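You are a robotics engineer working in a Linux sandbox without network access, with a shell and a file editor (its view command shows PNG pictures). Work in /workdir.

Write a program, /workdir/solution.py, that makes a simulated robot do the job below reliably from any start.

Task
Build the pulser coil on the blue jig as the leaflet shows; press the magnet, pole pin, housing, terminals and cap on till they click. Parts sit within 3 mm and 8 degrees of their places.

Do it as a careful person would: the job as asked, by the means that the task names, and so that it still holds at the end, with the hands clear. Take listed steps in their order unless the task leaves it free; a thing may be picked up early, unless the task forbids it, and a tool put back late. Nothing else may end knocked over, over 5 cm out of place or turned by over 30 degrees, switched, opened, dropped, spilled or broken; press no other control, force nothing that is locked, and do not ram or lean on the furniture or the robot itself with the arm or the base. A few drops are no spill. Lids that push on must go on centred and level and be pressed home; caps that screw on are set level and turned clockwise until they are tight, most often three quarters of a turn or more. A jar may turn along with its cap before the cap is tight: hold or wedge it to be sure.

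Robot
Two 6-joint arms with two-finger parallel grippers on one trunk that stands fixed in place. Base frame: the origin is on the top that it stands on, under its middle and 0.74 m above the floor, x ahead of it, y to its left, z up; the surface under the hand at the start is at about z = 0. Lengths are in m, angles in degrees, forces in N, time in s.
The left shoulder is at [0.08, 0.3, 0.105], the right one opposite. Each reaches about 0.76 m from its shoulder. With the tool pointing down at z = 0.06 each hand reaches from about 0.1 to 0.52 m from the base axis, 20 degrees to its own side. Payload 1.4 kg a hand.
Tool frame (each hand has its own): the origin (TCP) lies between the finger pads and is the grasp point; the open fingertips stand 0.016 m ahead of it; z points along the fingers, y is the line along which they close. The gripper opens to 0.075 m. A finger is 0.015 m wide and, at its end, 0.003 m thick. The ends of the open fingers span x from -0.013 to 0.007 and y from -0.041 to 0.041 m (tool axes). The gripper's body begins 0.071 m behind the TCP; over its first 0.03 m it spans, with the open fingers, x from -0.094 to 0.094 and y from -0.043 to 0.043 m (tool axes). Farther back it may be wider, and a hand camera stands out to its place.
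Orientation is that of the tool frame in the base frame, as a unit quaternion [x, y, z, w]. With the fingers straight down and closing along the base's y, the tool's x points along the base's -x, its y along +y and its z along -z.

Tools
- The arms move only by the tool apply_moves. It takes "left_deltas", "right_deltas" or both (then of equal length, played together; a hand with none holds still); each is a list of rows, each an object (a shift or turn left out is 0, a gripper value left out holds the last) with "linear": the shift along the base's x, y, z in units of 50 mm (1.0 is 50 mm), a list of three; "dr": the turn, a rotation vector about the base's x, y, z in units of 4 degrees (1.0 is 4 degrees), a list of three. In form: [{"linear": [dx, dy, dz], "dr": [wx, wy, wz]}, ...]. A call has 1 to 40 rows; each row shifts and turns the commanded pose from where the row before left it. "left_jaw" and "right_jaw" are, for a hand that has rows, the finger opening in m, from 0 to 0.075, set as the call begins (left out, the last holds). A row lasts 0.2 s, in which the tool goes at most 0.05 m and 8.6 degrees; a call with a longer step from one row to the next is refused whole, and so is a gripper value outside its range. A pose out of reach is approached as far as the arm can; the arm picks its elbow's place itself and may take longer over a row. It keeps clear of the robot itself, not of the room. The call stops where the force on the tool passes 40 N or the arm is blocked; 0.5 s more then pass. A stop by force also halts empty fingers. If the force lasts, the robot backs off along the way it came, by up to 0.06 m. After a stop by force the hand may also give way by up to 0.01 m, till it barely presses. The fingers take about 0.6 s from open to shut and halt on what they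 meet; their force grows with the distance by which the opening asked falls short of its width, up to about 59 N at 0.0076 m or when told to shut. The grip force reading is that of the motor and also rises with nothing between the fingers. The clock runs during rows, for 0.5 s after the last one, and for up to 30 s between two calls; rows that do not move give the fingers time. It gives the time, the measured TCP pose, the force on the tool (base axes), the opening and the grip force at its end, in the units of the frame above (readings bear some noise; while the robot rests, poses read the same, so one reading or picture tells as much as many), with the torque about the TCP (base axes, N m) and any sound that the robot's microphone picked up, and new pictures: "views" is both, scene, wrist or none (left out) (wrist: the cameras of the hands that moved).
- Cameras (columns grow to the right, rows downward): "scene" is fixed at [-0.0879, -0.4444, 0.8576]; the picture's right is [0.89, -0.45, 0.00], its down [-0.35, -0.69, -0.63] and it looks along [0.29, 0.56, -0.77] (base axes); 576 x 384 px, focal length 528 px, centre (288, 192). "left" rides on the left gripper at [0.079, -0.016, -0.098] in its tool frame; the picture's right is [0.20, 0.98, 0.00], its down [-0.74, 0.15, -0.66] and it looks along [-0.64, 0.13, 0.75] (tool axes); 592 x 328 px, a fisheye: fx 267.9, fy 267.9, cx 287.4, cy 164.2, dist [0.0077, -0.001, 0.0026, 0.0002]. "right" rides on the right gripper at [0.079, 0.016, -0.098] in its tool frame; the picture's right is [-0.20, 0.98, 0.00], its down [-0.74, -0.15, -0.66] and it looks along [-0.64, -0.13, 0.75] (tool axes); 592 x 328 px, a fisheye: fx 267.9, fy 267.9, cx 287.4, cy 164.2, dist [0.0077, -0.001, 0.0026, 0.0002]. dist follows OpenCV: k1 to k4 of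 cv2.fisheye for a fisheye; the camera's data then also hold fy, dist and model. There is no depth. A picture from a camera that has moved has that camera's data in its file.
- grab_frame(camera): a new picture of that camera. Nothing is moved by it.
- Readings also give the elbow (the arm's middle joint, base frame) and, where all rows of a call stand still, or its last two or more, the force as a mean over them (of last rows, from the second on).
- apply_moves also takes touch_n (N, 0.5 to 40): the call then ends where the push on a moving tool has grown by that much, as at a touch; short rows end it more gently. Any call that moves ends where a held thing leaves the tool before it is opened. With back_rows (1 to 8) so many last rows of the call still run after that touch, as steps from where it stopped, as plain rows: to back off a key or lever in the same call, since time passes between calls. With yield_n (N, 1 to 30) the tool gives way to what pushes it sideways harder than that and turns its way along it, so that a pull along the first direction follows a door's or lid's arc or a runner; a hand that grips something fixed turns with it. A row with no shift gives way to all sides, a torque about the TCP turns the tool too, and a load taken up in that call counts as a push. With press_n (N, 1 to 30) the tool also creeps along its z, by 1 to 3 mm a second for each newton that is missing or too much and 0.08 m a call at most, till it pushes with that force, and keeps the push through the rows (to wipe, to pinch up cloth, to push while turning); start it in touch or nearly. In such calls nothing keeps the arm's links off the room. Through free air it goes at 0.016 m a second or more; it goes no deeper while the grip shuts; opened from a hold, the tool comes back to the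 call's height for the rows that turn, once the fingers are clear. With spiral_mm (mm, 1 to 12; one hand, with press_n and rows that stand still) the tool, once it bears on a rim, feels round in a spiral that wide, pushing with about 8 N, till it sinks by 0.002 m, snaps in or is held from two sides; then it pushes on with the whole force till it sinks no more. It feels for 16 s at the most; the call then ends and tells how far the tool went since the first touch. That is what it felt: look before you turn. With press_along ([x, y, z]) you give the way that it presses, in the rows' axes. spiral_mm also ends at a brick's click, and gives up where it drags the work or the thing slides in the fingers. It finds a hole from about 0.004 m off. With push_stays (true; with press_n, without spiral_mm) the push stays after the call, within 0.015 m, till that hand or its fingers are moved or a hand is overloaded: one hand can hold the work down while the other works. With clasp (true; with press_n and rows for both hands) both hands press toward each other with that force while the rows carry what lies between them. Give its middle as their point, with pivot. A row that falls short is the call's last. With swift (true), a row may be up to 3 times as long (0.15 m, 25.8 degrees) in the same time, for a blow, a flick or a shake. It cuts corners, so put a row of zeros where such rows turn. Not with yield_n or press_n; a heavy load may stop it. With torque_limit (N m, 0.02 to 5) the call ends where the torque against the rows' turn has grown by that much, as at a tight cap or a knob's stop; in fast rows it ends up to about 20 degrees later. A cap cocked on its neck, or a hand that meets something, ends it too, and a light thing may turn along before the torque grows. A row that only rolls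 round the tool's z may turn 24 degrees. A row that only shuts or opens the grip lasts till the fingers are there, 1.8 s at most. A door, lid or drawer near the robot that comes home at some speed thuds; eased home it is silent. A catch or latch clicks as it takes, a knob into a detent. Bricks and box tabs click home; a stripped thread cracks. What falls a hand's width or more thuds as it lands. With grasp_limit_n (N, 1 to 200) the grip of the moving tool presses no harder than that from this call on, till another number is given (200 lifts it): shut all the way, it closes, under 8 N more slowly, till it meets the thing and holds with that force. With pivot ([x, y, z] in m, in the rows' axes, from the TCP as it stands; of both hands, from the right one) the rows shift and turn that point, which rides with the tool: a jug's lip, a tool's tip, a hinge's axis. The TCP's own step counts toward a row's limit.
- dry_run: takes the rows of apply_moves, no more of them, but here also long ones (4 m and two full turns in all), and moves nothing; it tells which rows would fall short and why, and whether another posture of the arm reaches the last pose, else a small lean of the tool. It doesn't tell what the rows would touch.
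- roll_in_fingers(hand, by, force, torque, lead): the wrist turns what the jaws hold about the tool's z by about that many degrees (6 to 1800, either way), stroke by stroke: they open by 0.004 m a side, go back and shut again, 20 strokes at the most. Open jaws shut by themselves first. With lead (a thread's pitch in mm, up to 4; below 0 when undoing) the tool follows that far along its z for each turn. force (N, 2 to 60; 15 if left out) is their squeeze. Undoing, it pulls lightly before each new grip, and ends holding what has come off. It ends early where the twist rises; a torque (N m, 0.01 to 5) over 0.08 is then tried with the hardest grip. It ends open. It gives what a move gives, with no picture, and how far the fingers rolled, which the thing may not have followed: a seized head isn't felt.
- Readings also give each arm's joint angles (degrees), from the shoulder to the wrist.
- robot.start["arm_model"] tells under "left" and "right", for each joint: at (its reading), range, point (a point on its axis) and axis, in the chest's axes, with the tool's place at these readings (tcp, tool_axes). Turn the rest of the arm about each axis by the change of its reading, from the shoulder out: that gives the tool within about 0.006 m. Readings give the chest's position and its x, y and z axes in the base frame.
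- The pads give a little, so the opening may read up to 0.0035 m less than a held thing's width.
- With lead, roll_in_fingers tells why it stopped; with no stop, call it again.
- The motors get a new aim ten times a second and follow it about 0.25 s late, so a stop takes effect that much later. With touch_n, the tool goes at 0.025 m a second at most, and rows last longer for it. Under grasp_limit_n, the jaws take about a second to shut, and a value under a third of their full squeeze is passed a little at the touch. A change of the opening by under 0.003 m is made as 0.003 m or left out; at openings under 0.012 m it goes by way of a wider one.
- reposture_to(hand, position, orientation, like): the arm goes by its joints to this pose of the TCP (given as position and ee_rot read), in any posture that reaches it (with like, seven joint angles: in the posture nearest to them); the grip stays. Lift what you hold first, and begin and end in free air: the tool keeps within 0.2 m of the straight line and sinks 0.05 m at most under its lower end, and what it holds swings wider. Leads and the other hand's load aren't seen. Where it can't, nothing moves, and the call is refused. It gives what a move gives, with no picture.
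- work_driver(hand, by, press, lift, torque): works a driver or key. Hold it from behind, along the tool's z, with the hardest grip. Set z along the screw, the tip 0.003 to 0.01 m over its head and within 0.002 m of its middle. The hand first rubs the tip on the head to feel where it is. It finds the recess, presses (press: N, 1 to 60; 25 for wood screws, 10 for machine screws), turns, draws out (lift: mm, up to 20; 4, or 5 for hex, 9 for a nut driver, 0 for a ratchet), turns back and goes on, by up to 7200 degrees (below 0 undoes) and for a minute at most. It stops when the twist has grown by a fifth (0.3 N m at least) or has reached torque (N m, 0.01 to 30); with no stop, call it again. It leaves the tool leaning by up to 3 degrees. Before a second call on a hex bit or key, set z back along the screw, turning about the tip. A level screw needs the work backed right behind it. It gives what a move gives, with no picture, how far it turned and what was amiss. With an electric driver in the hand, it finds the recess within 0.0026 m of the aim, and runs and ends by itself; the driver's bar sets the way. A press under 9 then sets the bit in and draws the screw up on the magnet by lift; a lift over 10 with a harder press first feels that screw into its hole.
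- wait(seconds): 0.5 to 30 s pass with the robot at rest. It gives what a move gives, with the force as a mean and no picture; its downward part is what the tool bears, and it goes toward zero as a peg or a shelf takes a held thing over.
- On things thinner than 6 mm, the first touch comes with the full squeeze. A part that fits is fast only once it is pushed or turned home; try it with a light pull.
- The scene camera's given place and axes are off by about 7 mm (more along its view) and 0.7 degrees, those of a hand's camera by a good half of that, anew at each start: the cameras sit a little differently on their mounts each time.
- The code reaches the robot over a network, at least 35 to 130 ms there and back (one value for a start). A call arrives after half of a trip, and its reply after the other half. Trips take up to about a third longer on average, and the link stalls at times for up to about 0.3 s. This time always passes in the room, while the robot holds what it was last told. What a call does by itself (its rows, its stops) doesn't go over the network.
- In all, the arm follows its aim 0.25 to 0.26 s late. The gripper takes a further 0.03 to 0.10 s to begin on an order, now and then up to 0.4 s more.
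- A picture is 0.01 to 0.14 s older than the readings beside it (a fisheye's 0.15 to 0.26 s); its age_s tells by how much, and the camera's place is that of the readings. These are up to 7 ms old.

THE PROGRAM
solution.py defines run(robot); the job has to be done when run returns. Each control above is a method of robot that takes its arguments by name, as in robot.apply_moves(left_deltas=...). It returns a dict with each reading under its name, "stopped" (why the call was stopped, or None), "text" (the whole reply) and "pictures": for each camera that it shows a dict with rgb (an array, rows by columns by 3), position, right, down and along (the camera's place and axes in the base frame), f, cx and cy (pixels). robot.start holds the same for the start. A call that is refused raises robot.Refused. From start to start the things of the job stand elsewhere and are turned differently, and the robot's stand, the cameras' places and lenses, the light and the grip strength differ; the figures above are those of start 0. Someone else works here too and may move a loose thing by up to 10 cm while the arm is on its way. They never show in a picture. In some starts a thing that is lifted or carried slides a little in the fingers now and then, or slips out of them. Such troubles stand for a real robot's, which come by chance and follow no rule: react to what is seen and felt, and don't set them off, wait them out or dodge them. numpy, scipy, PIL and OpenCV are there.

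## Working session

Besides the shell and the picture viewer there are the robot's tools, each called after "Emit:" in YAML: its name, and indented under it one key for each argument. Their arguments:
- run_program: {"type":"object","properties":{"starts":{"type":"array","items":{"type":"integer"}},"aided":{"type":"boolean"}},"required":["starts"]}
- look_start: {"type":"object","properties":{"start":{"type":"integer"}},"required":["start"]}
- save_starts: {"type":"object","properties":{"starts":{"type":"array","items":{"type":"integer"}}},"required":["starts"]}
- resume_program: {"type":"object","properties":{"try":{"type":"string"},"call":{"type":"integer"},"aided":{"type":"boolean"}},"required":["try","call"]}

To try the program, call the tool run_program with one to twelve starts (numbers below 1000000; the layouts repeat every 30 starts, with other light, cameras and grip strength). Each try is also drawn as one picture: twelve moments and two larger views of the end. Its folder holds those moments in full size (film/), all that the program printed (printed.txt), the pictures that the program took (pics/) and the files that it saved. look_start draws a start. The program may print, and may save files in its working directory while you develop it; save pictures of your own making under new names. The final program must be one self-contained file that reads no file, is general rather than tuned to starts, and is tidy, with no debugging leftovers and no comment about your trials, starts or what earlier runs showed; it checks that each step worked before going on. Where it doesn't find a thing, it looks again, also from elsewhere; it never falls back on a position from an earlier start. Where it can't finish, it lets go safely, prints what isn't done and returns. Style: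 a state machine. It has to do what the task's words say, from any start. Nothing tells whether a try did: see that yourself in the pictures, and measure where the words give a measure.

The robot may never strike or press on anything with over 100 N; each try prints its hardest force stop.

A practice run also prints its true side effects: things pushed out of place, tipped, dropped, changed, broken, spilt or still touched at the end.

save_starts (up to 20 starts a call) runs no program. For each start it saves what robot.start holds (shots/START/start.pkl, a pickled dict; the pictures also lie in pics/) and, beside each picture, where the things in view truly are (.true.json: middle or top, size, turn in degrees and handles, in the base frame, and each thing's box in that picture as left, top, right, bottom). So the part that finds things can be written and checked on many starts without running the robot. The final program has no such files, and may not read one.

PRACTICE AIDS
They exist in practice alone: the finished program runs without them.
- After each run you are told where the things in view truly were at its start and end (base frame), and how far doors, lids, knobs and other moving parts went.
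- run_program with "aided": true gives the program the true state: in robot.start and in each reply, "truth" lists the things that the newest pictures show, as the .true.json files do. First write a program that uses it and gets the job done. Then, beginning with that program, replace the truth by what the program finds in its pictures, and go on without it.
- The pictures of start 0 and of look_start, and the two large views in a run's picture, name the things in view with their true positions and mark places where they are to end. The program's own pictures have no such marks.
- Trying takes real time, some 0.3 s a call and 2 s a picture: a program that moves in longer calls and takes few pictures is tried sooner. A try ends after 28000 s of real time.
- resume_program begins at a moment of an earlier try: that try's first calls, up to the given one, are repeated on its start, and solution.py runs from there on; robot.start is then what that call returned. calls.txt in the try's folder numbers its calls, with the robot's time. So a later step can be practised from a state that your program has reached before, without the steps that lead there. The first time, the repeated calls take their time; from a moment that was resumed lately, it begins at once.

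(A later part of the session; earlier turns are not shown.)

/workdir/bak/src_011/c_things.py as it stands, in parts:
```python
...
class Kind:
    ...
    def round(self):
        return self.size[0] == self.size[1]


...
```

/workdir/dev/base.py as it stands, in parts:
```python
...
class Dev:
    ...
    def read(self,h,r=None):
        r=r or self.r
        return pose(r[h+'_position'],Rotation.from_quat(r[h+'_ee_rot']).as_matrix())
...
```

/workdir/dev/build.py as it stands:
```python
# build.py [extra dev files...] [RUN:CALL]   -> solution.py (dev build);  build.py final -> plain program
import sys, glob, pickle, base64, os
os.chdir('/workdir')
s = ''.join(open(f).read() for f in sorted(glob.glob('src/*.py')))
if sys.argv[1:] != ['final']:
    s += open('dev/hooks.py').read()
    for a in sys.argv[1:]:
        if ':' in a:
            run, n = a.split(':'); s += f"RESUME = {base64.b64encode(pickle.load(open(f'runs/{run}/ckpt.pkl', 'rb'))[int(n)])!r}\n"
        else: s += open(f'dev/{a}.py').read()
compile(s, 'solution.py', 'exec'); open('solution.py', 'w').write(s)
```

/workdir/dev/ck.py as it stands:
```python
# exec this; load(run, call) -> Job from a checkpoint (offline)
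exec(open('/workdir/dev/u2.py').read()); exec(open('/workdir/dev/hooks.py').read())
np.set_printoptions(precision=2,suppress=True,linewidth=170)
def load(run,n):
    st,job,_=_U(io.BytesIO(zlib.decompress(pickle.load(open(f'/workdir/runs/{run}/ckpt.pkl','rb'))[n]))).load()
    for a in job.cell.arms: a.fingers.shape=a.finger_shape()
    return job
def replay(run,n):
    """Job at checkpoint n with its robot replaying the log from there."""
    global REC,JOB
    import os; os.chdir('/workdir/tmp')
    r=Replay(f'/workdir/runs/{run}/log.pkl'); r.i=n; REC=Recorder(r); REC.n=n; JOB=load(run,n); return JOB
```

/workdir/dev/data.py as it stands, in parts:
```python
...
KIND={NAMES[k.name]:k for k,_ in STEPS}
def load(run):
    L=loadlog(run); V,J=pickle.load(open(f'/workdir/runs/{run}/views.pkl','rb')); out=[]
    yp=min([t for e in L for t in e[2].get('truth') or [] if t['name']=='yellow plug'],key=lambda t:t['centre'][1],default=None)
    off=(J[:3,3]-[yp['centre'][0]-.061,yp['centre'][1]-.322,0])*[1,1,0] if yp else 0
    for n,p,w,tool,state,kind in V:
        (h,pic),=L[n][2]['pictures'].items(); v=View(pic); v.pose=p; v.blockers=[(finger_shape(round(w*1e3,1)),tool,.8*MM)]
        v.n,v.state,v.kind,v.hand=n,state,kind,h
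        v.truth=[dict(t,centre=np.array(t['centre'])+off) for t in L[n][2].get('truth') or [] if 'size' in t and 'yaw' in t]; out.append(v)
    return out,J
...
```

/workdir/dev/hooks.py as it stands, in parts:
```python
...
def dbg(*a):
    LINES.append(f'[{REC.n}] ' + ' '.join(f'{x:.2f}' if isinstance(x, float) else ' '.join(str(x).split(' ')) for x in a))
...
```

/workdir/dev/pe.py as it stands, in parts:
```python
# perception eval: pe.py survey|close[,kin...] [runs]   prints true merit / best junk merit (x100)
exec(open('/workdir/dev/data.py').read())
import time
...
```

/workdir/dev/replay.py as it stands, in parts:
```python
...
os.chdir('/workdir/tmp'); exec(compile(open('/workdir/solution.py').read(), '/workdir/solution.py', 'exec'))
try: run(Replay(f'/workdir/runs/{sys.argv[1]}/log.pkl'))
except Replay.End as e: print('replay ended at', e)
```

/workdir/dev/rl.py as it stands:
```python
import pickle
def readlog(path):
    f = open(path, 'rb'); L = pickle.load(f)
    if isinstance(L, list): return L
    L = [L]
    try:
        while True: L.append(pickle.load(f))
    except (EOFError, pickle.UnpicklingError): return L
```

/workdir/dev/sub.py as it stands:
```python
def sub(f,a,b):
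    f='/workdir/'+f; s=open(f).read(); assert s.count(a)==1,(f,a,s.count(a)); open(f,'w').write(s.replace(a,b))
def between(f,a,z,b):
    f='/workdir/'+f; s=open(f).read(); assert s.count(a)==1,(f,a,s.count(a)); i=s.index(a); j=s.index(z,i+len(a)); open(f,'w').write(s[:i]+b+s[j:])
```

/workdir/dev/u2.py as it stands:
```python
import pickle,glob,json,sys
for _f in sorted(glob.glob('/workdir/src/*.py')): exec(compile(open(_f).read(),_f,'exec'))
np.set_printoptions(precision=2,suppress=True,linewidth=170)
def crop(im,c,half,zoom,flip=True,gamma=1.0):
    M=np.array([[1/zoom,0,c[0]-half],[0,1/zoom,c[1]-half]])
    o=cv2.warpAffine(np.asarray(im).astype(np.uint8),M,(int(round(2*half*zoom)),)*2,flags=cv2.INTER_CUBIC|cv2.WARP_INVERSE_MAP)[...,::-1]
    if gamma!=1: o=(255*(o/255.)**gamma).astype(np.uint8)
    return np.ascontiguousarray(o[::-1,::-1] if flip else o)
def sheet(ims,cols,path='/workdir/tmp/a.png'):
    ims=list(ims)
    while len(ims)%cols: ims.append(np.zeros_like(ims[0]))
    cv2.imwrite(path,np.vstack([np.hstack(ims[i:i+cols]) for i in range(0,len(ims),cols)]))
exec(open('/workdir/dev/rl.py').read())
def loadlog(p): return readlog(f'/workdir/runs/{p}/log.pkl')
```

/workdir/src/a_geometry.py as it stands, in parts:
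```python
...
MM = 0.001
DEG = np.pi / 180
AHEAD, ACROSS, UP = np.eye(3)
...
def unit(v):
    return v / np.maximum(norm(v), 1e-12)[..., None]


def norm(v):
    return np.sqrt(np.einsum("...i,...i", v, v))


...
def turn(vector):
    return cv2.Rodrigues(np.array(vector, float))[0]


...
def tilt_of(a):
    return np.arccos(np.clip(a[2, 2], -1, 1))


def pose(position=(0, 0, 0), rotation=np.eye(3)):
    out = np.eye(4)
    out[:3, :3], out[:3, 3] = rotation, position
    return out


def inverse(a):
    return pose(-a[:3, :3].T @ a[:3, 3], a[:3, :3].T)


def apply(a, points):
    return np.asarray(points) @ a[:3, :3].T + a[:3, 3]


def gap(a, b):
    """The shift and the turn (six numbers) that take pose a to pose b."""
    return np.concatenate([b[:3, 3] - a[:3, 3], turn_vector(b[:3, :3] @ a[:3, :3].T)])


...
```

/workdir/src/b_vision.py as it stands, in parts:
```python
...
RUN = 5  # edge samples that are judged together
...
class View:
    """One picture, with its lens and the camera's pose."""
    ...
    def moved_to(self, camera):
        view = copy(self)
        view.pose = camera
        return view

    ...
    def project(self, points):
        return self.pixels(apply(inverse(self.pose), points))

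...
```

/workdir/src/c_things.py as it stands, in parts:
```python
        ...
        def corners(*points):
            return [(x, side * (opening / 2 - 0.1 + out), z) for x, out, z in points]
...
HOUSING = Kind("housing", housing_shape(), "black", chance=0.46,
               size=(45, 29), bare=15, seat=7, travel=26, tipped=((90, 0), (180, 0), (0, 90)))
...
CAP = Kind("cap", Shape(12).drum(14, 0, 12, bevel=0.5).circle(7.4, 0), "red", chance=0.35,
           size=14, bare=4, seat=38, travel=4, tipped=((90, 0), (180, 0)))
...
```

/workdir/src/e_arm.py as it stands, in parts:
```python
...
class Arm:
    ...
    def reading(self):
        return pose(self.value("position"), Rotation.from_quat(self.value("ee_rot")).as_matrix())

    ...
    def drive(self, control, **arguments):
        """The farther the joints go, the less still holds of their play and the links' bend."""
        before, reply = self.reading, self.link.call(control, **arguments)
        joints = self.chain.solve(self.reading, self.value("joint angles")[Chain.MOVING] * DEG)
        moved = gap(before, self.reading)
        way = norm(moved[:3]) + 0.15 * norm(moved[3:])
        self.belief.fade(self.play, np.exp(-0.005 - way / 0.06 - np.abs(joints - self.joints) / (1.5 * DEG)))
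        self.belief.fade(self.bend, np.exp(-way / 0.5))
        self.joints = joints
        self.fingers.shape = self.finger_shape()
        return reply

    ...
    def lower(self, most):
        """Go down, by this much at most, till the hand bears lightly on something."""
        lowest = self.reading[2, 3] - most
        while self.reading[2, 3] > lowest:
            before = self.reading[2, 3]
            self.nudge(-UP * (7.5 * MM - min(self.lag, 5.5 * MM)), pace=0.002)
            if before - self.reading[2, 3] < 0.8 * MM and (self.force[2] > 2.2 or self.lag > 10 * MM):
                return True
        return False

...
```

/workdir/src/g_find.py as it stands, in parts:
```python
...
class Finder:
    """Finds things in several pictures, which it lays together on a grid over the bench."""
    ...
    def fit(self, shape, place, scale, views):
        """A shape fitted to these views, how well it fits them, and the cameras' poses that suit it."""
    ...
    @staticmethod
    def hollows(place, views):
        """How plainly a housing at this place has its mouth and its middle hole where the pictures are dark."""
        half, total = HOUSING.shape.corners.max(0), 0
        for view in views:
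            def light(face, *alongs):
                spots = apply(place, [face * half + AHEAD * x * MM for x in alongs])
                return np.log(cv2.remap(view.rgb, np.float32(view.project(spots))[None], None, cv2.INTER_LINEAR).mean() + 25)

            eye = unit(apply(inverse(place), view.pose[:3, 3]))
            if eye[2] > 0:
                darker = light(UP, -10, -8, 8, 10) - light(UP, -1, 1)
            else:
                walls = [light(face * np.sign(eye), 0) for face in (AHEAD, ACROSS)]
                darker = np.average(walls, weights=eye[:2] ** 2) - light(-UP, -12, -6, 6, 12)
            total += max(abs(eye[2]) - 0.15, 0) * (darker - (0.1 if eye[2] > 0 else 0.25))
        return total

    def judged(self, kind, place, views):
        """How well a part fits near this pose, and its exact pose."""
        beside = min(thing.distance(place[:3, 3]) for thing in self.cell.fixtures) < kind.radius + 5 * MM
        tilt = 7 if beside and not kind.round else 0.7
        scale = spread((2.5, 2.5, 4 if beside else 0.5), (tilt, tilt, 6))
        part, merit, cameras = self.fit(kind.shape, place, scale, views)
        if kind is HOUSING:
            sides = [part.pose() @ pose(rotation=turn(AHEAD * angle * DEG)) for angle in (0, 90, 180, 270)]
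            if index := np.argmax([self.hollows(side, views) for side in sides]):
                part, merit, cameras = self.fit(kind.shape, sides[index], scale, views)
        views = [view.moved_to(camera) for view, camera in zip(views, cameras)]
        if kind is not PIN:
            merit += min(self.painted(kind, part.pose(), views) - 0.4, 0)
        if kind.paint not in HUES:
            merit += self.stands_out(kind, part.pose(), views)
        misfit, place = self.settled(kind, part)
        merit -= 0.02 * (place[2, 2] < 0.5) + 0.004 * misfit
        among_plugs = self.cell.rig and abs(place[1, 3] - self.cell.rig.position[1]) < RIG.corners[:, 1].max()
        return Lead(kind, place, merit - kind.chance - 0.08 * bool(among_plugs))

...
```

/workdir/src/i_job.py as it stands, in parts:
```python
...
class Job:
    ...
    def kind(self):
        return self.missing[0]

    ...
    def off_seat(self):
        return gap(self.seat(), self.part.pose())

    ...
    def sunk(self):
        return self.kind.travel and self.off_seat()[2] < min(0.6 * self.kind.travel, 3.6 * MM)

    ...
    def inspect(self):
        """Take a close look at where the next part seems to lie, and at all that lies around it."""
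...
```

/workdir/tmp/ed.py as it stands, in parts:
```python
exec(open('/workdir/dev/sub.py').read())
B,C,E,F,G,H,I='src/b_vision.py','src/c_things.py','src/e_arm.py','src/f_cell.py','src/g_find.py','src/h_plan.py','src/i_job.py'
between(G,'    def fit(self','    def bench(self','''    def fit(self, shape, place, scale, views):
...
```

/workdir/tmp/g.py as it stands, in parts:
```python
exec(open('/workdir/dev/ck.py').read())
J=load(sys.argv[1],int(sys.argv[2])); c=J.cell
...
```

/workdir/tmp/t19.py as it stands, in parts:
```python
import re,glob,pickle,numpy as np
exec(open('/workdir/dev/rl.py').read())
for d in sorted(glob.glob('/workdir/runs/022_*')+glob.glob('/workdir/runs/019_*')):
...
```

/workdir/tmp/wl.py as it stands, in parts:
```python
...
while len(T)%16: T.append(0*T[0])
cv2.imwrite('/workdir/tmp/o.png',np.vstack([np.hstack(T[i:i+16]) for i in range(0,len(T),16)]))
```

```bash
cd /workdir && dev/c 030_start181 283 314 | cut -c1-170; dev/c 030_start181 331 339 | cut -c1-170
```

```text
283 r apply rows 31 lin [ 20.3 295.5  34.1] rot [-17.4  -5.1   5.4]  | [289.9 -85.9  90.7] [0.2, -1.4, 0.4] [40 12  0 98 65 93 42] 0.0445 
284 r grab_   | 
285 r apply rows 3 lin [ 0.3  1.  -6.4] rot [ 0.1 -1.  -0.2]  | [289.3 -86.5  82.6] [0.2, 0.8, -0.1] [ 40  12   0 100  63  94  42] 0.0445 
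286 r grab_   | 
287 r apply rows 3 lin [-0.   0.   1.6] rot [-0.1 -0.6 -0.1]  | [289.8 -86.5  82.6] [0.6, -0.2, -0.1] [ 40  12   0 100  63  94  42] 0.0445 
288 r apply rows 2 lin [-0.5 -0.   1.1] rot [-0.1  0.  -0.2]  | [289.7 -85.4  83.1] [1.4, 0.1, -0.1] [ 40  12   0 100  63  95  42] 0.0445 
289 r apply rows 2 lin [-0.4 -0.9  0.7] rot [ 0.1  0.2 -0. ]  | [289.4 -87.2  83.6] [-0.1, -0.2, 0.1] [ 40  12   0 100  63  95  42] 0.0445 
290 r apply rows 6 lin [  0.    0.  -11.1] rot [0. 0. 0.]  | [289.2 -87.   78.6] [-0.1, 0.9, 6.0] [ 40  12   0 101  62  95  42] 0.0445 
291 r apply rows 3 lin [ 0.  0. -5.] rot [0. 0. 0.]  | [292.3 -86.4  77.6] [0.9, -0.9, 4.0] [ 40  11   0 102  60  95  42] 0.0445 
292 r apply rows 2 lin [ 0.  0. -2.] rot [0. 0. 0.]  | [296.6 -85.5  75.6] [1.3, -1.4, 4.7] [ 40  11   0 102  59  96  42] 0.0445 
293 r apply rows 2 lin [ 0.  0. -2.] rot [0. 0. 0.]  | [296.7 -84.9  75.1] [1.2, -1.2, 5.1] [ 40  11   0 103  58  96  42] 0.0445 
294 r grab_   | 
295 r apply rows 6 lin [-6.1 -0.5 11.6] rot [-0.4  2.6  0.2]  | [285.6 -86.6  79.3] [-0.5, 0.3, 0.0] [ 40  12   0 101  62  93  42] 0.0445 
296 r apply rows 4 lin [ 0.   0.  -6.9] rot [0. 0. 0.]  | [285.7 -85.5  78.7] [0.0, -0.7, 5.8] [ 40  12   0 101  62  94  42] 0.0445 
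297 r apply rows 5 lin [ 2.9 -0.4 10.4] rot [-0.2 -0.5 -0.1]  | [284.8 -88.2  80.9] [-0.7, 0.4, -0.7] [ 40  12   0 100  64  94  42] 0.0445 
298 r apply rows 5 lin [ 0.   0.  -8.8] rot [0. 0. 0.]  | [286.  -86.4  79. ] [1.0, 0.7, 5.4] [ 40  12   0 100  63  94  42] 0.0445 
299 r apply rows 2 lin [ 0.  0. -2.] rot [0. 0. 0.]  | [286.4 -87.1  78.8] [0.7, -0.3, 5.1] [ 40  12   0 101  62  94  42] 0.0445 
300 r apply rows 5 lin [ 2.6  1.1 10.9] rot [-0.1 -0.7 -0.3]  | [286.3 -87.4  80.2] [-0.9, -0.8, -0.2] [ 40  13   0 100  64  94  42] 0.0445 
301 r apply rows 5 lin [ 0.   0.  -9.6] rot [0. 0. 0.]  | [287.9 -86.1  78.5] [0.7, 0.1, 7.2] [ 40  13   0 100  63  94  42] 0.0445 
302 r apply rows 2 lin [ 0.  0. -2.] rot [0. 0. 0.]  | [288.3 -86.4  78.4] [-0.1, -0.7, 9.1] [ 40  13   0 100  63  94  42] 0.0445 
303 r grab_   | 
304 r apply rows 5 lin [ 1.3 -0.2 11.2] rot [ 0.2 -0.5  0.1]  | [289.1 -86.8  79.3] [0.9, 0.2, 0.9] [ 40  12   0 100  63  94  42] 0.0445 
305 r apply rows 6 lin [  0.    0.  -10.1] rot [0. 0. 0.]  | [290.1 -86.4  78.3] [0.6, 0.2, 6.2] [ 40  12   0 101  62  94  42] 0.0445 
306 r apply rows 2 lin [ 0.  0. -2.] rot [0. 0. 0.]  | [295.3 -86.   76.9] [1.4, -0.6, 3.8] [ 40  12   0 101  61  95  42] 0.0445 
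307 r apply rows 2 lin [ 0.  0. -2.] rot [0. 0. 0.]  | [297.  -85.2  75.6] [2.2, -0.1, 6.4] [ 40  12   0 102  60  95  42] 0.0445 
308 r apply rows 2 lin [ 0.  0. -2.] rot [0. 0. 0.]  | [297.1 -85.7  71.2] [1.5, 0.6, 2.8] [ 40  12   0 102  59  95  42] 0.0445 heard: pop
309 r apply rows 2 lin [ 0.   0.  -2.1] rot [0. 0. 0.]  | [297.8 -85.   70.1] [1.3, -0.5, 3.0] [ 40  12   0 103  58  95  42] 0.0445 
310 r apply rows 2 lin [ 0.  0. -2.] rot [0. 0. 0.]  | [298.9 -84.9  68.8] [1.6, 0.8, 4.8] [ 40  12   0 103  58  95  42] 0.0445 
311 r apply rows 2 lin [ 0.  0. -2.] rot [0. 0. 0.]  | [298.9 -84.9  68.5] [1.5, 0.5, 6.6] [ 40  12   0 103  58  95  42] 0.0445 
312 r apply rows 7 lin [-6.9 -1.1 12.3] rot [-0.5  2.   0.2]  | [295.6 -85.3  72.3] [2.2, 0.0, 1.4] [ 40  13   0 101  60  95  42] 0.0445 
313 r apply rows 4 lin [ 0.   0.  -7.2] rot [0. 0. 0.]  | [297.6 -84.7  68.9] [2.3, 0.8, 2.7] [ 40  13   0 102  59  95  42] 0.0445 
314 r apply rows 2 lin [ 0.   0.  -3.4] rot [0. 0. 0.]  | [298.  -84.3  68.4] [2.3, -0.1, 5.3] [ 40  13   0 102  59  95  42] 0.0445 
331 r apply rows 5 lin [-0.5 -0.4 10.6] rot [-0.5  0.  -0.7]  | [282.1 -85.8  82.4] [4.6, -0.7, 3.6] [ 40  12   0 100  64  94  44] 0.0445 
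332 r apply rows 4 lin [ 0.   0.  -7.6] rot [0. 0. 0.]  | [282.  -85.8  82.1] [4.1, 0.2, 6.2] [ 40  12   0 100  64  94  44] 0.0445 
333 r apply rows 5 lin [ 3.5  0.4 10.7] rot [ 0.2 -1.  -0. ]  | [262.2 -92.2  88.2] [0.7, -0.7, 1.2] [ 41  12   0 100  69  92  44] 0.0445 
334 r apply rows 3 lin [ 0.   0.  -4.9] rot [0. 0. 0.]  | [255.4 -97.   80. ] [-0.3, -0.3, 0.5] [ 41  12   0 102  69  92  44] 0.0445 
335 r apply rows 5 lin [ 0.   0.  -8.2] rot [0. 0. 0.]  | [255.  -97.   71.9] [1.0, -0.4, -0.4] [ 41  13   0 103  68  92  44] 0.0445 
336 r apply rows 5 lin [ 0.   0.  -8.1] rot [0. 0. 0.]  | [255.4 -97.1  65. ] [-0.6, -0.2, -0.2] [ 41  13   0 104  66  92  44] 0.0445 
337 r apply rows 4 lin [ 0.   0.  -6.9] rot [0. 0. 0.]  | [255.5 -96.1  57.5] [0.0, 0.2, 0.2] [ 41  14   0 105  64  92  44] 0.0445 
338 r apply rows 4 lin [ 0.   0.  -7.5] rot [0. 0. 0.]  | [255.4 -97.   50. ] [1.6, -1.0, 0.2] [ 41  14   0 107  63  92  44] 0.0445 
339 r apply rows 4 lin [ 0.   0.  -7.5] rot [0. 0. 0.]  | [255.4 -96.8  48.2] [0.4, -0.2, 5.3] [ 41  14   0 107  62  92  44] 0.0445 
```

```bash
cd /workdir && cat > dev/land <<'E'
#!/usr/bin/env python3
# dev/land KIND globs.. : landings (x,y,z) per INSERT sequence
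import sys,glob,re
for g in sys.argv[2:]:
  for f in sorted(glob.glob(f'/workdir/runs/{g}/dbg.txt')):
    st='';out=[]
    for l in open(f):
        m=re.search(r'== (\w+) ([a-z ]*) cpu',l)
        if m:
            st,k=m.group(1),m.group(2)
            if k==sys.argv[1] and st in('CARRY','PRESS','TAMP'): out.append(st[0])
        if st=='INSERT' and k==sys.argv[1] and 'lowered' in l:
            v=[float(x) for x in re.search(r'off \[([^]]*)\]',l).group(1).split()]; out.append(f'{v[2]:.0f}({v[0]:.1f},{v[1]:.1f})')
        if 'heard' in l and k==sys.argv[1]: out.append('!' if 'snap' in l else 'POP')
    print(f.split('/')[-2].split('start')[1],' '.join(out)[:520])
E
chmod +x dev/land; dev/land housing '022*' '023*' '028*' '030*'
```

```text
120 C 6(1.1,0.2) 5(1.2,0.6) 5(1.0,-0.6) 5(0.4,0.1) 5(-0.1,-0.5) 5(0.3,0.2) 5(0.1,0.1) 5(-0.6,0.3) 1(-0.0,0.7) P !
121 C 6(-0.6,0.3) 6(-0.2,-0.1) 6(-0.7,-0.0) 2(-0.1,0.6) P !
122 C 5(-0.3,-0.9) 6(-0.5,-0.9) 8(0.7,0.4) 8(0.5,0.3) 6(-0.6,-0.4) 5(0.6,-0.7) 5(-0.1,0.1) 6(0.2,-0.7) 5(0.5,0.6) 6(-1.1,-0.3) 2(-0.3,-0.2) P !
123 C 6(-1.0,0.8) 6(-1.3,-0.6) 8(0.2,1.3) 8(-0.2,0.9) 6(-1.2,-0.3) 2(-0.1,-0.4) P !
128 C 4(1.2,-0.7) 5(0.2,0.1) 5(-0.1,0.0) 5(-0.3,0.3) 5(0.5,-0.8) 5(1.0,0.1) 4(-0.4,-0.1) 5(-0.6,-0.4) 1(0.0,-0.0) P !
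130 C 5(0.3,0.6) 5(-0.6,0.2) 7(0.3,1.1) 5(0.3,-0.2) 6(-0.4,-0.6) 1(0.3,-1.1) P !
132 C 5(-1.1,0.4) 5(0.3,0.1) 5(-0.3,0.1) 5(-1.0,1.4) 5(0.5,-0.5) 5(1.0,-0.7) 7(0.7,1.5) 5(0.1,-0.2) 5(0.0,0.0) 5(-1.2,0.4) 5(0.3,-0.2) 7(-0.2,0.9) 5(-0.3,0.0) 4(0.7,-0.4) 4(-0.1,0.2) 4(0.1,-0.9) 4(-0.5,0.6) 5(-0.8,-0.3) 4(-0.1,-0.8) 5(0.0,0.5) 5(-1.1,-0.1) 4(1.3,-0.1) 5(0.2,0.4) 5(0.6,-1.4) 4(0.4,1.0) 5(-0.1,-0.2) 5(0.5,-0.8) 7(0.7,1.1) C 0(0.3,-0.7) P !
133 C 8(1.7,2.0) 5(0.4,0.4) 4(0.5,0.4) 5(-0.2,0.5) 5(-0.4,-0.6) 5(0.1,-0.3) 5(0.1,0.5) 5(-0.4,-0.4) 5(-0.2,0.1) 4(-0.4,-0.1) 1(-0.1,-0.6) P !
137 
148 
124 C 1(0.9,0.1) P !
125 
134 
136 C 27(0.0,0.1) 5(-0.4,0.6) 6(0.1,0.0) 6(0.1,0.1) 6(-0.7,-0.1) 6(-0.5,-0.5) 2(0.2,-0.3) P !
138 C 8(0.2,1.3) 5(-0.5,0.0) 1(-0.1,0.7) P !
140 C 5(0.4,-0.2) 7(-0.6,1.4) 5(-0.9,-0.7) 7(0.6,1.2) 7(-0.4,0.7) 8(0.7,-1.0) 1(-1.3,-0.1) P !
145 C 5(0.4,-0.4) 5(-0.1,-0.7) 1(-0.2,-0.3) P !
149 
167 C 5(0.4,0.5) 5(-0.7,0.6) 5(-0.3,0.0) 4(0.1,0.1) 1(-0.5,0.0) P !
178 C 7(0.3,1.7) 5(-0.5,0.1) 1(0.1,0.2) P !
185 C 27(-0.7,0.4) 27(-1.2,0.4) 6(-0.5,0.8) 2(-0.1,0.5) P !
186 C 8(-0.7,0.2) 6(-0.8,-0.4) 7(-0.7,1.3) 5(-0.1,-0.6) 1(-0.8,-0.3) P !
187 C 6(0.7,-1.2) 1(0.5,-0.3) P !
189 C 1(0.9,-0.6) P !
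191 C 5(-0.5,0.6) 8(0.9,0.6) 1(-0.5,-0.3) P !
194 C 6(0.4,-0.1) 5(0.9,-0.8) 4(0.9,-0.8) P !
195 C 7(1.7,-1.2) 7(1.5,0.3) 7(0.6,0.1) 7(0.1,1.3) 6(-1.7,0.6) 4(0.0,-1.3) 4(-0.8,-0.3) 4(0.2,0.0) 4(0.8,-0.2) 4(-0.1,0.4) 4(0.7,-0.8) 4(-0.4,0.0) 4(-0.9,-0.0) -0(0.3,-0.9) P !
199 C 5(0.6,0.1) 5(0.2,0.4) 1(0.3,-0.6) P !
201 C 4(1.3,-0.1) 5(-0.0,0.7) 5(0.1,-0.1) 1(0.8,0.6) P !
209 C 24(1.5,-0.0) 25(-0.3,-0.6) 25(-0.9,-0.5) 25(-0.4,0.7) 25(-1.1,0.6) 4(-0.1,0.1) 4(0.5,-0.2) 4(-1.0,-0.5) 0(0.3,0.3) P !
181 C 23(8.3,1.8) 26(-3.7,0.6) 26(-3.2,-1.0) 26(-1.3,-0.4) POP 16(9.2,1.5) 16(8.2,2.0) 16(7.5,2.1) 16(8.7,1.6) 16(7.8,2.5) 20(4.3,2.0) 26(0.4,1.7) 30(-5.0,0.4) -4(-33.9,-10.6) P T P T P C 5(-0.3,0.2) 4(-0.1,-0.1) 4(0.3,0.1) 4(-0.2,0.6) 1(0.4,0.3) P ! T P T P T P T P C 0(-0.3,0.2) P T P T P T P T P C -1(0.4,0.2) P T P T P T P T P C 0(-0.0,-0.1) P T P T P T P T P C 0(-0.3,0.3) P T
184 C 2(0.8,0.7) P !
197 C 5(-0.7,1.7) 4(-0.1,-0.5) 1(-0.4,0.1) P !
200 C 5(0.5,-0.1) 5(-0.7,-0.3) 5(-0.5,-0.3) 5(-0.4,-0.1) 5(-0.9,-0.0) 1(-0.1,-0.2) P !
202 C 4(0.5,0.7) 4(0.4,-0.4) 5(-0.7,-0.2) 1(-0.4,0.9) P !
203 C 5(0.8,-0.3) 1(-0.6,-0.4) P !
204 C 5(-0.2,-0.1) 1(-1.1,-0.7) P !
206 C 26(-0.1,0.5) 6(0.2,0.6) 6(-0.6,1.4) 6(0.3,0.1) 6(-0.2,0.3) 6(-0.6,-0.2) 6(-0.3,-0.4) 6(-0.2,-0.1) 5(-0.3,-0.6) 6(-0.1,-0.1) 6(-0.5,-0.2) 6(-0.3,0.3) 5(0.1,-0.2) 6(-0.2,-0.2) 6(0.4,0.1) 6(-0.9,0.4) 5(0.6,-1.4) 5(0.2,0.4) 6(-0.8,0.8) 5(0.3,-0.7) 8(0.5,1.6) 5(-0.5,-0.6) 6(0.0,-0.6) 5(-0.6,0.2) 5(-0.0,-1.3) 8(0.8,1.5) 7(-0.2,-0.4) 5(0.5,-0.6) C 7(-1.3,1.3) 5(-0.7,-0.5) 5(0.1,1.2) 1(-0.3,-0.1) P !
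207 C 5(0.1,0.3) 5(-0.2,1.0) 5(-0.7,0.5) 8(1.0,0.8) 5(-1.1,0.6) 7(-0.4,-1.0) 1(-0.7,0.8) P !
224 C 6(0.5,0.3) 0(0.8,-0.2) P !
```

```bash
cd /workdir && python3 - <<'E'
exec(open('dev/sub.py').read())
sub('src/e_arm.py','''till the hand bears lightly on something."""''','''till the hand bears lightly on something or skids off it."""''')
sub('src/e_arm.py','''            before = self.reading[2, 3]
''','''            before = self.reading
''')
sub('src/e_arm.py','''            if before - self.reading[2, 3] < 0.8 * MM and (''','''            moved = gap(before, self.reading)
            if -moved[2] < max(0.8 * MM, 0.7 * norm(moved[:2])) and (''')
sub('src/i_job.py','''        return self.kind.travel and self.off_seat()[2] < min(0.6 * self.kind.travel, 3.6 * MM)''','''        off = self.off_seat()
        return self.kind.travel and off[2] < min(0.6 * self.kind.travel, 3.6 * MM) and norm(off[:2]) < 5 * MM''')
E
dev/q 030_start204 423 540 'dry_run\|jig\|bracket\|housing' | cut -c1-130 | head -40; dev/land cap '030_start204'; dev/q 030_start204 654 705 'dry_run\|jig\|bracket\|housing' | cut -c1-130
```

```text
[423] lead cap 0.47 [142 -51 6] t0
[423] == GRASP cap
[425] plan right at [474.6 -43.3 5.8] t0 lean -10 heading 75 24 cost 5.83 risk 0.07 seat heading -270
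[428] cap ok 0.80 at [142.1 -50.8 5.9] t0.0 true [142 -51 6] 0
[434] cap ok 0.74 at [141.8 -50.7 5.8] t0.0 true [142 -51 6] 0
[436] floor True tips [0.7 3.6] [1 0.1 3.9] 7.20
[443] grip 12.40 41.9 
[443] == CARRY cap
[445] ## stopped in row 7 (right hand): the held thing left the tool; the commanded pose is now the measured one stopped in row 7 
[445] !!! setback the right arm was stopped
[445] == RECOVER cap
[449] == INSPECT cap
[455] == INSPECT cap
[455] !!! setback it isn't in sight
[455] == RECOVER cap
[455] == SURVEY cap
[495] boards 2 rig [110 314 215 714]
[495] lead cap 0.44 [157 63 6] t0
[495] == INSPECT cap
[504] lead cap 0.39 [161 63 6] t0
[504] == GRASP cap
[508] plan left at [493.8 70.9 5.9] t0 lean -30 heading 0 24 cost 11.54 risk 1.96 seat heading -90
[511] cap ok 0.78 at [159.5 64.1 5.8] t0.0 true [158 63 6] 180
[517] cap ok 0.49 at [159.6 64.5 5.8] t0.0 true [158 63 6] 180
[524] grip 12.40 44.0 
[524] == CARRY cap
[527] cap ok 0.81 at [5.7 0.7 75.2] t0.9 true [6 3 76] 180
[527] cap ok 0.82 at [5.7 1.7 75.7] t0.9 true [6 3 76] 180
[532] lowered off [6.7 -3.9 3.5] F5.1
[533] cap ok 0.84 at [6.1 -3.7 63.6] t0.8 true [6 -3 64] 179
[533] == INSERT cap
[538] lowered off [1 -2.4 3.7] F5.5
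[539] cap ok 0.81 at [0.9 -2.3 63.5] t1.5 true [1 -2 64] 178
204 C C 4(1.0,-2.4) 4(0.5,-0.1) 4(-0.4,-0.6) 4(-0.8,0.1) 3(0.1,-0.7) 3(0.5,-0.0) 3(0.0,0.5) 3(-0.2,0.4) 3(0.4,0.2) P 4(2.1,-1.4) 3(1.0,0.1) 3(-0.4,0.1) 3(0.1,-1.5) 4(1.2,0.6) P 4(1.2,-0.9) 4(-0.2,-0.3) 4(1.8,0.2) P 4(1.6,-1.2) 4(1.6,-1.6) P 4(2.0,-0.9) 4(-0.3,-0.7) 4(1.3,-1.2) 3(-0.8,1.2) P 4(2.9,-2.2) 3(1.3,1.7) P C 4(-0.1,0.8) 4(1.2,0.0) 4(0.6,1.6) 4(0.7,0.3) 3(-0.5,-0.3) 4(-0.6,-1.1) 4(-1.3,1.7) 4(-0.5,-1.0) 3(1.2,-0.4) P 4(-1.5,0.7) P 4(-1.3,-1.1) 4(-0.5,1.3) P 4(-1.1,-0.8) P 4(-0.4,-2.0) 4(-1.2,1.4) P 4(-3.4,0.1) 
[654] == SET_DOWN cap
[660] floor True tips [5.9 13.1] [0 -0.4 2.4] 7.60
[663] == INSPECT cap
[672] lead cap 0.46 [-123 4 6] t0
[672] == GRASP cap
[674] plan left at [209.5 12 5.9] t0 lean 0 heading -75 24 cost 3.36 risk 0.00 seat heading -90
[677] cap ok 0.79 at [-124.2 3.6 5.8] t0.0 true [-122 5 6] 180
[683] cap ok 0.74 at [-124.1 3.7 5.8] t0.0 true [-122 5 6] 180
[687] floor True tips [1.1 1.7] [-0.5 0.7 4.7] 7.50
[695] grip 12.40 43.7 
[695] == CARRY cap
[698] cap ok 0.85 at [-8.1 2.3 78.9] t0.7 true [-8 2 79] 179
[698] cap ok 0.85 at [-8.1 2.3 78.8] t0.7 true [-8 2 79] 179
[702] lowered off [-5.2 0.9 3.5] F5.5
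[703] cap ok 0.77 at [-4.6 2.6 63.9] t0.3 true [-5 2 64] 179
[703] == INSERT cap
```

```bash
cd /workdir && cat dev/data.py; cat > dev/zoom <<'E'
#!/usr/bin/env python3
# dev/zoom RUN "true name" n1,n2.. : crops around the true thing -> tmp/o.png
import sys,numpy as np,cv2
exec(open('/workdir/dev/rl.py').read()); L=readlog(f'/workdir/runs/{sys.argv[1]}/log.pkl'); T=[]
for n in map(int,sys.argv[3].split(',')):
    while not L[n][2].get('pictures'): n-=1
    r=L[n][2]; im=np.pad(np.asarray(list(r['pictures'].values())[0]['rgb']),((60,60),(60,60),(0,0)))
    for t in r['truth']:
        if sys.argv[2] in t['name']:
            b=t['box']; b=list(b.values())[0] if isinstance(b,dict) else b
            x,y=int((b[0]+b[2])/2)+60,int((b[1]+b[3])/2)+60; h=min(58,int(max(b[2]-b[0],b[3]-b[1])*.7)+4)
            o=cv2.resize(np.uint8(255*(im[y-h:y+h,x-h:x+h][::-1,::-1,::-1]/255.)**.8),(170,170),interpolation=cv2.INTER_CUBIC); cv2.putText(o,f"{n} t{t['tilt']}",(3,13),0,.45,(255,255,255),1); T.append(o)
w=min(len(T),8)
while len(T)%w: T.append(0*T[0])
cv2.imwrite('/workdir/tmp/o.png',np.vstack([np.hstack(T[i:i+w]) for i in range(0,len(T),w)]))
E
chmod +x dev/zoom; dev/zoom 030_start204 cap 420,423,428,498,501,504,511,666,669,672,677,829,832,835,1045,1048
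```

```text
exec(open('/workdir/dev/u2.py').read())
RUNS=[f'014_start{n}' for n in (31,34,35,37,43,44,45,47,49,50,55,59)]
NAMES = {'bracket': 'coil bracket', 'magnet': 'round magnet', 'pole pin': 'pole pin', 'bobbin': 'wound bobbin', 'housing': 'coil housing', 'terminal': 'green terminal', 'cap': 'red pole cap'}
KIND={NAMES[k.name]:k for k,_ in STEPS}
def load(run):
    L=loadlog(run); V,J=pickle.load(open(f'/workdir/runs/{run}/views.pkl','rb')); out=[]
    yp=min([t for e in L for t in e[2].get('truth') or [] if t['name']=='yellow plug'],key=lambda t:t['centre'][1],default=None)
    off=(J[:3,3]-[yp['centre'][0]-.061,yp['centre'][1]-.322,0])*[1,1,0] if yp else 0
    for n,p,w,tool,state,kind in V:
        (h,pic),=L[n][2]['pictures'].items(); v=View(pic); v.pose=p; v.blockers=[(finger_shape(round(w*1e3,1)),tool,.8*MM)]
        v.n,v.state,v.kind,v.hand=n,state,kind,h
        v.truth=[dict(t,centre=np.array(t['centre'])+off) for t in L[n][2].get('truth') or [] if 'size' in t and 'yaw' in t]; out.append(v)
    return out,J
def truths(views):
    T=[]
    for v in views:
        for t in v.truth:
            if not any(u['name']==t['name'] and norm(u['centre']-t['centre'])<.008 for u in T): T.append(t)
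    return TTraceback (most recent call last):
  File "/workdir/dev/zoom", line 10, in <module>
    b=t['box']; b=list(b.values())[0] if isinstance(b,dict) else b
      ~^^^^^^^
KeyError: 'box'
```

```bash
cd /workdir; python3 - <<'E'
exec(open('/workdir/dev/rl.py').read()); L=readlog('/workdir/runs/030_start204/log.pkl')
print([t for t in L[672][2]['truth'] if 'cap' in t['name']])
E
```

```text
[{'name': 'red pole cap', 'centre': [0.218, 0.015, 0.006], 'size': [0.014, 0.014, 0.012], 'yaw': -161.0, 'tilt': 180, 'foot_top_z': [0.0, 0.012]}]
```

```bash
cd /workdir && cat > dev/zoom <<'E'
#!/usr/bin/env python3
# dev/zoom RUN "true name" n1,n2.. : crops around the true thing -> tmp/o.png
exec(open('/workdir/dev/data.py').read()); V,J=load(sys.argv[1]); T=[]
for n in map(int,sys.argv[3].split(',')):
    v=[v for v in V if v.n<=n][-1]; im=np.pad(v.rgb,((80,80),(80,80),(0,0)))
    for t in v.truth:
        if sys.argv[2] in t['name']:
            x,y=(v.project(t['centre'])+80).astype(int); h=min(78,int(max(t['size'])*268/norm(t['centre']-v.pose[:3,3])*.8)+6)
            o=cv2.resize(np.uint8(255*(im[y-h:y+h,x-h:x+h][::-1,::-1,::-1]/255.)**.8),(170,170),interpolation=cv2.INTER_CUBIC); cv2.putText(o,f"{v.n} t{t['tilt']}",(3,13),0,.45,(255,255,255),1); T.append(o)
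w=min(len(T),8)
while len(T)%w: T.append(0*T[0])
cv2.imwrite('/workdir/tmp/o.png',np.vstack([np.hstack(T[i:i+w]) for i in range(0,len(T),w)]))
E
dev/zoom 030_start204 cap 420,423,428,498,501,504,511,666,669,672,677,829,832,835,1045,1048
```

```text
(no output)
```

View /workdir/tmp/o.png

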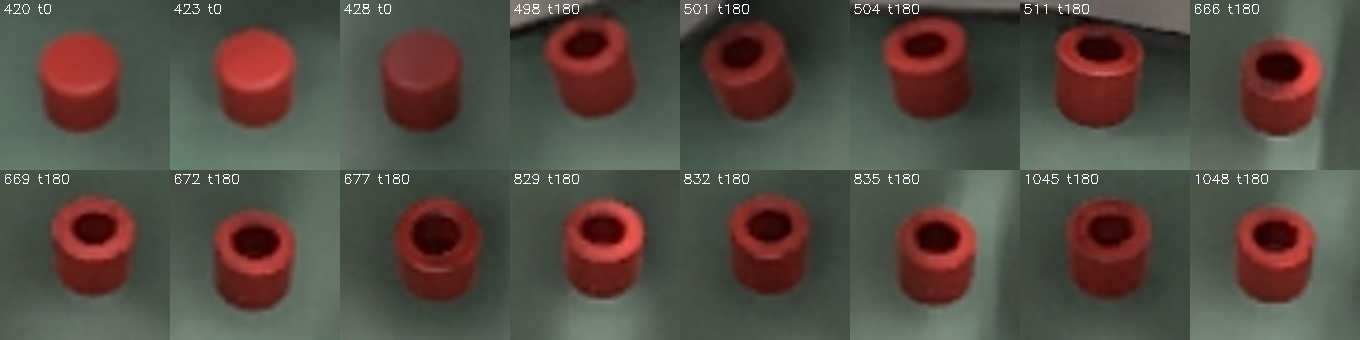

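```bash
cd /workdir && grep -n "def turned_over" -A4 src/*.py && python3 - <<'E'
exec(open('dev/sub.py').read())
between('src/g_find.py','''    def hollows(place, views):''','''    def judged(self''','''    def hollows(kind, place, views):
        """How plainly a cap or a housing at this place has its holes where the pictures are dark."""
        half, total = kind.shape.corners.max(0), 0
        for view in views:
            def light(face, *alongs, way=AHEAD):
                spots = apply(place, [face * half + way * x * MM for x in alongs])
                return np.log(cv2.remap(view.rgb, np.float32(view.project(spots))[None], None, cv2.INTER_LINEAR).mean() + 25)

            eye = unit(apply(inverse(place), view.pose[:3, 3]))
            if kind is CAP:
                end = UP * np.sign(eye)
                darker = -end[2] * (light(end, -5.4, 5.4, way=unit(np.cross(eye, UP))) - light(end, -1, 1) - 0.15)
            elif eye[2] > 0:
                darker = light(UP, -10, -8, 8, 10) - light(UP, -1, 1) - 0.1
            else:
                walls = [light(face * np.sign(eye), 0) for face in (AHEAD, ACROSS)]
                darker = np.average(walls, weights=eye[:2] ** 2) - light(-UP, -12, -6, 6, 12) - 0.25
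            total += max(abs(eye[2]) - 0.15, 0) * darker
        return total

''')
between('src/g_find.py','''        if kind is HOUSING:
            sides''','''        views = [view.moved_to''','''        if kind in (HOUSING, CAP):
            sides = [part.pose() @ pose(rotation=turn(AHEAD * angle * DEG)) for angle in range(0, 360, 180 if kind.round else 90)]
            if index := np.argmax([self.hollows(kind, side, map(View.moved_to, views, cameras)) for side in sides]):
                part, merit, cameras = self.fit(kind.shape, sides[index], scale, views)
''')
sub('src/g_find.py','''        views = [view.moved_to(camera) for view, camera in zip(views, cameras)]''','''        views = list(map(View.moved_to, views, cameras))''')
E
cat > tmp/cp.py <<'E'
exec(open('/workdir/dev/ck.py').read())
h=Finder.hollows
def hol(kind,place,views):
    r=h(kind,place,views)
    if kind is JOB.kind: OUT.append(f't{tilt_of(place)/DEG:.0f}:{r:.2f}')
    return r
Finder.hollows=staticmethod(hol)
for a in sys.argv[1:]:
    run,n=a.split(':'); OUT=[]; J=replay(run,int(n))
    try: s=J.inspect()
    except BaseException as e: s=repr(e)
    print(a,s,round(tilt_of(J.part.pose())/DEG),*OUT[:8])
E
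python3 tmp/cp.py 030_start204:415 030_start204:495 030_start204:663 030_start204:826 030_start203:561 030_start206:626 030_start181:261 030_start206:253 030_start181:407 030_start181:436
```

```text
src/a_geometry.py:95:def turned_over(a):
src/a_geometry.py-96-    return a @ np.diag([1, -1, -1, 1])
src/a_geometry.py-97-
src/a_geometry.py-98-
src/a_geometry.py-99-def hand_pose(position, heading, lean=0.0):
030_start204:415 State.GRASP 0 t0:0.23 t180:-0.23 t90:0.01 t90:-0.01 t90:-0.01 t90:0.01
030_start204:495 State.GRASP 180 t180:1.04 t0:-1.04 t0:-1.04 t180:1.04 t90:0.00 t90:-0.00
030_start204:663 State.GRASP 180 t180:1.61 t0:-1.61 t0:-1.61 t180:1.61 t90:-0.05 t90:0.05
030_start204:826 State.GRASP 180 t180:1.39 t0:-1.39 t0:-1.39 t180:1.39 t90:0.01 t90:-0.01
030_start203:561 State.GRASP 0 t0:0.24 t180:-0.24 t90:-0.00 t90:0.00 t90:0.00 t90:-0.00
030_start206:626 State.GRASP 0 t0:0.17 t180:-0.17 t90:0.03 t90:-0.03 t90:-0.06 t90:0.06
030_start181:261 State.GRASP 18 t18:0.63 t95:-0.64 t162:-0.30 t85:-0.08 t18:0.63 t95:-0.64 t162:-0.30 t85:-0.08
030_start206:253 State.GRASP 0 t1:0.77 t89:-0.50 t179:-0.63 t91:-0.06 t91:-0.52 t179:-0.57 t89:-0.06 t1:0.74
030_start181:407 State.GRASP 91 t90:0.01 t179:-1.07 t90:0.01 t1:-0.10 t2:-0.11 t88:0.01 t178:-1.06 t92:-0.01
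030_start181:436 State.GRASP 0 t0:1.35 t90:-0.52 t180:-1.00 t90:-0.09 t0:1.35 t90:-0.52 t180:-1.00 t90:-0.09
```

```bash
cd /workdir; cp -r src bak/src_031; python3 dev/build.py 030_start204:495;  dev/q 030_start203 380 430 'dry_run\|jig\|bracket\|housing\|lead cap' | cut -c1-130
```

```text
[380] grip 9.40 43.4 
[380] == CARRY terminal
[383] terminal ok 0.35 at [-6.8 -15.7 80.9] t0.3 true [-6 -15 81] 2
[383] terminal ok 0.49 at [-6.3 -11.1 87.1] t0.5 true [-6 -15 81] 2
[386] lowered off [-5.3 -0.3 13.6] F5.9
[387] terminal NO 0.23 at [-4.8 -12.1 66.2] t0.6 true [-5 -20 66] 1
[387] == INSERT terminal
[392] lowered off [0.1 0.3 7.9] F5.4
[393] terminal NO 0.33 at [-0.1 -15 66.3] t0.6 true [-1 -22 66] 1
[399] lowered off [-0.5 -0.7 1] F3.4
[399] == PRESS terminal
[400] push 10 off [-1.2 -1.3 0.9] F8.5
[401] push 17 off [-1.9 -0 0.5] F15.9
[402] push 23 off [-2.3 -0.3 -0.1] F21.1
[403] push 29 off [-3.6 -1.4 -2.1] F26.5
[404] push 1 off [-0.2 -2.1 0.3] F-0.1
[404] == RELEASE terminal
[406] == CHECK terminal
[407] terminal NO 0.32 at [-0.2 -15.2 58.3] t0.0 true [0 16 59] 0
[410] terminal NO 0.26 at [-0.3 -15.2 58.3] t0.0 true [0 16 59] 0
[413] terminal NO 0.25 at [-0.3 -15.2 58.3] t0.0 true [0 16 59] 0
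[416] terminal NO 0.22 at [-0.3 -15.2 58.3] t0.0 true [0 16 59] 0
[416] !!! setback it doesn't sit right
[416] == RECOVER terminal
[416] == INSPECT terminal
[422] lead terminal 0.11 [-40 -84 5] t90 h-140
[422] == INSPECT terminal
[428] lead terminal 0.21 [-41 -85 5] t90 h29
[428] == GRASP terminal
[430] plan right at [300.9 -182.6 5.3] t90 lean -36 heading 29 18 cost 11.42 risk 2.46 seat heading -63
```

Emit:
resume_program:
  try: "030_start204"
  call: 495
  aided: true

```text
start 204: the program ran to its end; ended at 851 s after 156 calls; force stops 0; side effects: none; picture: runs/031_start204/film.png
truly, at the start (base frame, m): coil bracket middle [0.279, 0.143, 0.015], turned 18.0 degrees; wound bobbin middle [0.484, 0.264, 0.007], turned 85.0 degrees; round magnet middle [0.453, 0.033, 0.005], turned -78.0 degrees; pole pin middle [0.203, 0.224, 0.013], turned -116.0 degrees; coil housing middle [0.179, 0.015, 0.015], turned 130.0 degrees; green terminal middle [0.469, 0.116, 0.013], turned -33.0 degrees; green terminal middle [0.427, 0.073, 0.013], turned -178.0 degrees; red pole cap middle [0.482, -0.041, 0.006], turned 67.0 degrees; yellow plug middle [0.401, 0.332, 0.007], turned -90.0 degrees; yellow plug middle [0.401, 0.388, 0.007], turned -90.0 degrees; long parts board middle [0.35, 0.18, 0.005], turned -90.0 degrees; yellow lead middle [0.285, 0.36, 0.003]; short parts board middle [0.34, -0.16, 0.009], turned -90.0 degrees; white plug middle [0.401, 0.452, 0.007], turned -90.0 degrees; white plug middle [0.401, 0.508, 0.007], turned -90.0 degrees; white lead middle [0.285, 0.48, 0.003]
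truly, at the end (base frame, m): coil bracket middle [0.34, 0.01, 0.022], turned -90.0 degrees; coil housing middle [0.34, 0.01, 0.038], turned 90.0 degrees; green terminal middle [0.339, -0.006, 0.059], turned -47.0 degrees; green terminal middle [0.34, 0.025, 0.059], turned 121.0 degrees; red pole cap middle [0.34, 0.01, 0.06], turned 171.0 degrees; yellow lead middle [0.285, 0.36, 0.003]; yellow plug middle [0.401, 0.332, 0.007], turned -90.0 degrees; yellow plug middle [0.401, 0.388, 0.007], turned -90.0 degrees; white lead middle [0.285, 0.48, 0.003]; white plug middle [0.401, 0.452, 0.007], turned -90.0 degrees; long parts board middle [0.35, 0.18, 0.005], turned -90.0 degrees; short parts board middle [0.34, -0.16, 0.009], turned -90.0 degrees; green plug middle [0.401, 0.57, 0.006], turned -90.0 degrees; wiring chart middle [0.64, 0.6, 0.18], turned -90.0 degrees
cap: the fingers don't get hold of it
The coil is built.
```

```bash
cd /workdir; python3 dev/build.py; dev/s 031_start204; cat dev/show.py; cat dev/slides; dev/r 030_start203 383 393 'jig\|brack\|hous' 200 | cut -c1-190; python3 dev/show.py 030_start203 323,383,387,393 60
```

```text
0:I cap 9:G 26:D 34:I cap 43:G 66! the fingers don't get hold of it 67:I cap 76:G 95:D 103:I cap 112:G 135:C 144:N 149:P 154:FINISH 
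import sys, pickle, numpy as np, cv2
run = sys.argv[1]; ns = [int(a) for a in sys.argv[2].split(',')]
half = int(sys.argv[3]) if len(sys.argv) > 3 else 110
exec(open('/workdir/dev/rl.py').read()); log = readlog(f'runs/{run}/log.pkl'); shots = pickle.load(open(sys.argv[4] if len(sys.argv) > 4 else f'runs/{run}/shots.pkl', 'rb'))
size = 500 if len(ns) <= 2 else 380
tiles = []
for n in ns:
    ss = [s for s in shots if s[1] == n]
    pic = list(log[n][2]['pictures'].values())[0]['rgb']
    main = [s for s in ss if s[3] not in ('jig', 'fingers')] or ss
    c = main[0][6].reshape(-1, 2).mean(0) if main and half < 160 else np.array(pic.shape[1::-1]) / 2
    z = size / 2 / half
    M = np.array([[1 / z, 0, c[0] - half], [0, 1 / z, c[1] - half]])
    o = cv2.warpAffine(np.asarray(pic, np.uint8), M, (size, size), flags=cv2.INTER_CUBIC | cv2.WARP_INVERSE_MAP)[..., ::-1].copy()
    for k, s in enumerate(ss):
        col = [(0, 255, 0), (0, 255, 255), (255, 0, 255), (255, 255, 0)][k % 4] if s[4] else (0, 0, 255)
        for p in s[6][:, ::2].reshape(-1, 2):
            q = ((p - c + half) * z).round().astype(int)
            if 0 <= q.min() and q.max() < size: o[q[1], q[0]] = col
    o = np.ascontiguousarray(o[::-1, ::-1]); cv2.putText(o, str(n), (5, 18), 0, .6, (255, 255, 255), 2); tiles.append(o)
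w = min(len(ns), 4)
while len(tiles) % w: tiles.append(0 * tiles[0])
cv2.imwrite('tmp/o.png', np.vstack([np.hstack(tiles[i:i + w]) for i in range(0, len(tiles), w)]))
#!/usr/bin/env python3
import sys,re,glob,numpy as np
n=0
for pat in sys.argv[1:]:
  for f in sorted(glob.glob(f'/workdir/runs/{pat}*/dbg.txt')):
    k=None; prev=''
    for l in open(f):
        l=re.sub(r' +',' ',l.strip())
        if m:=re.search(r'== (\w+) (.*) cpu',l):
            k=m[2] if m[1]=='CARRY' and prev=='GRASP' else None; prev=m[1]
        elif k and f'see {k}' in l:
            k=None; n+=1; su=re.search(r'su (\d+)',l); t=re.search(r'true .*\] (\d+)',l)
            if not su or int(su[1])>5 or (t and int(t[1])>2) or ' NO ' in l: print(f.split('/')[3],l[:140])
print(n,'carries')
[383] r see terminal ok sc 0.35 su 6 [0.3 2.6 -3.6 -1.7 -8.4 0.1] at [-6.8 -15.7 80.9] tilt 0.3 true [-6. -15. 81.] 2
[383] r see terminal ok sc 0.49 su 8 [0.3 4.8 6.1 -3.8 0.2 0.] at [-6.3 -11.1 87.1] tilt 0.5 true [-6. -15. 81.] 2
[386] lowered off [-5.3 -0.3 13.6 0. -0.1 -0.2] F [-0.2 0.6 5.9] w 9.40
[387] r see terminal NO sc 0.23 su 2 [0.1 0.9 -1.1 -1.3 -4.9 -0.] at [-4.8 -12.1 66.2] tilt 0.6 true [-5. -20. 66.] 1
[387] == INSERT terminal
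[392] lowered off [0.1 0.3 7.9 0.3 -0.3 -0.] F [-0.8 1.2 5.4] w 9.40
[393] r see terminal NO sc 0.33 su 4 [0.4 2.6 -3. 0.2 -7.7 -0.1] at [-0.1 -15. 66.3] tilt 0.6 true [-1. -22. 66.] 1
```

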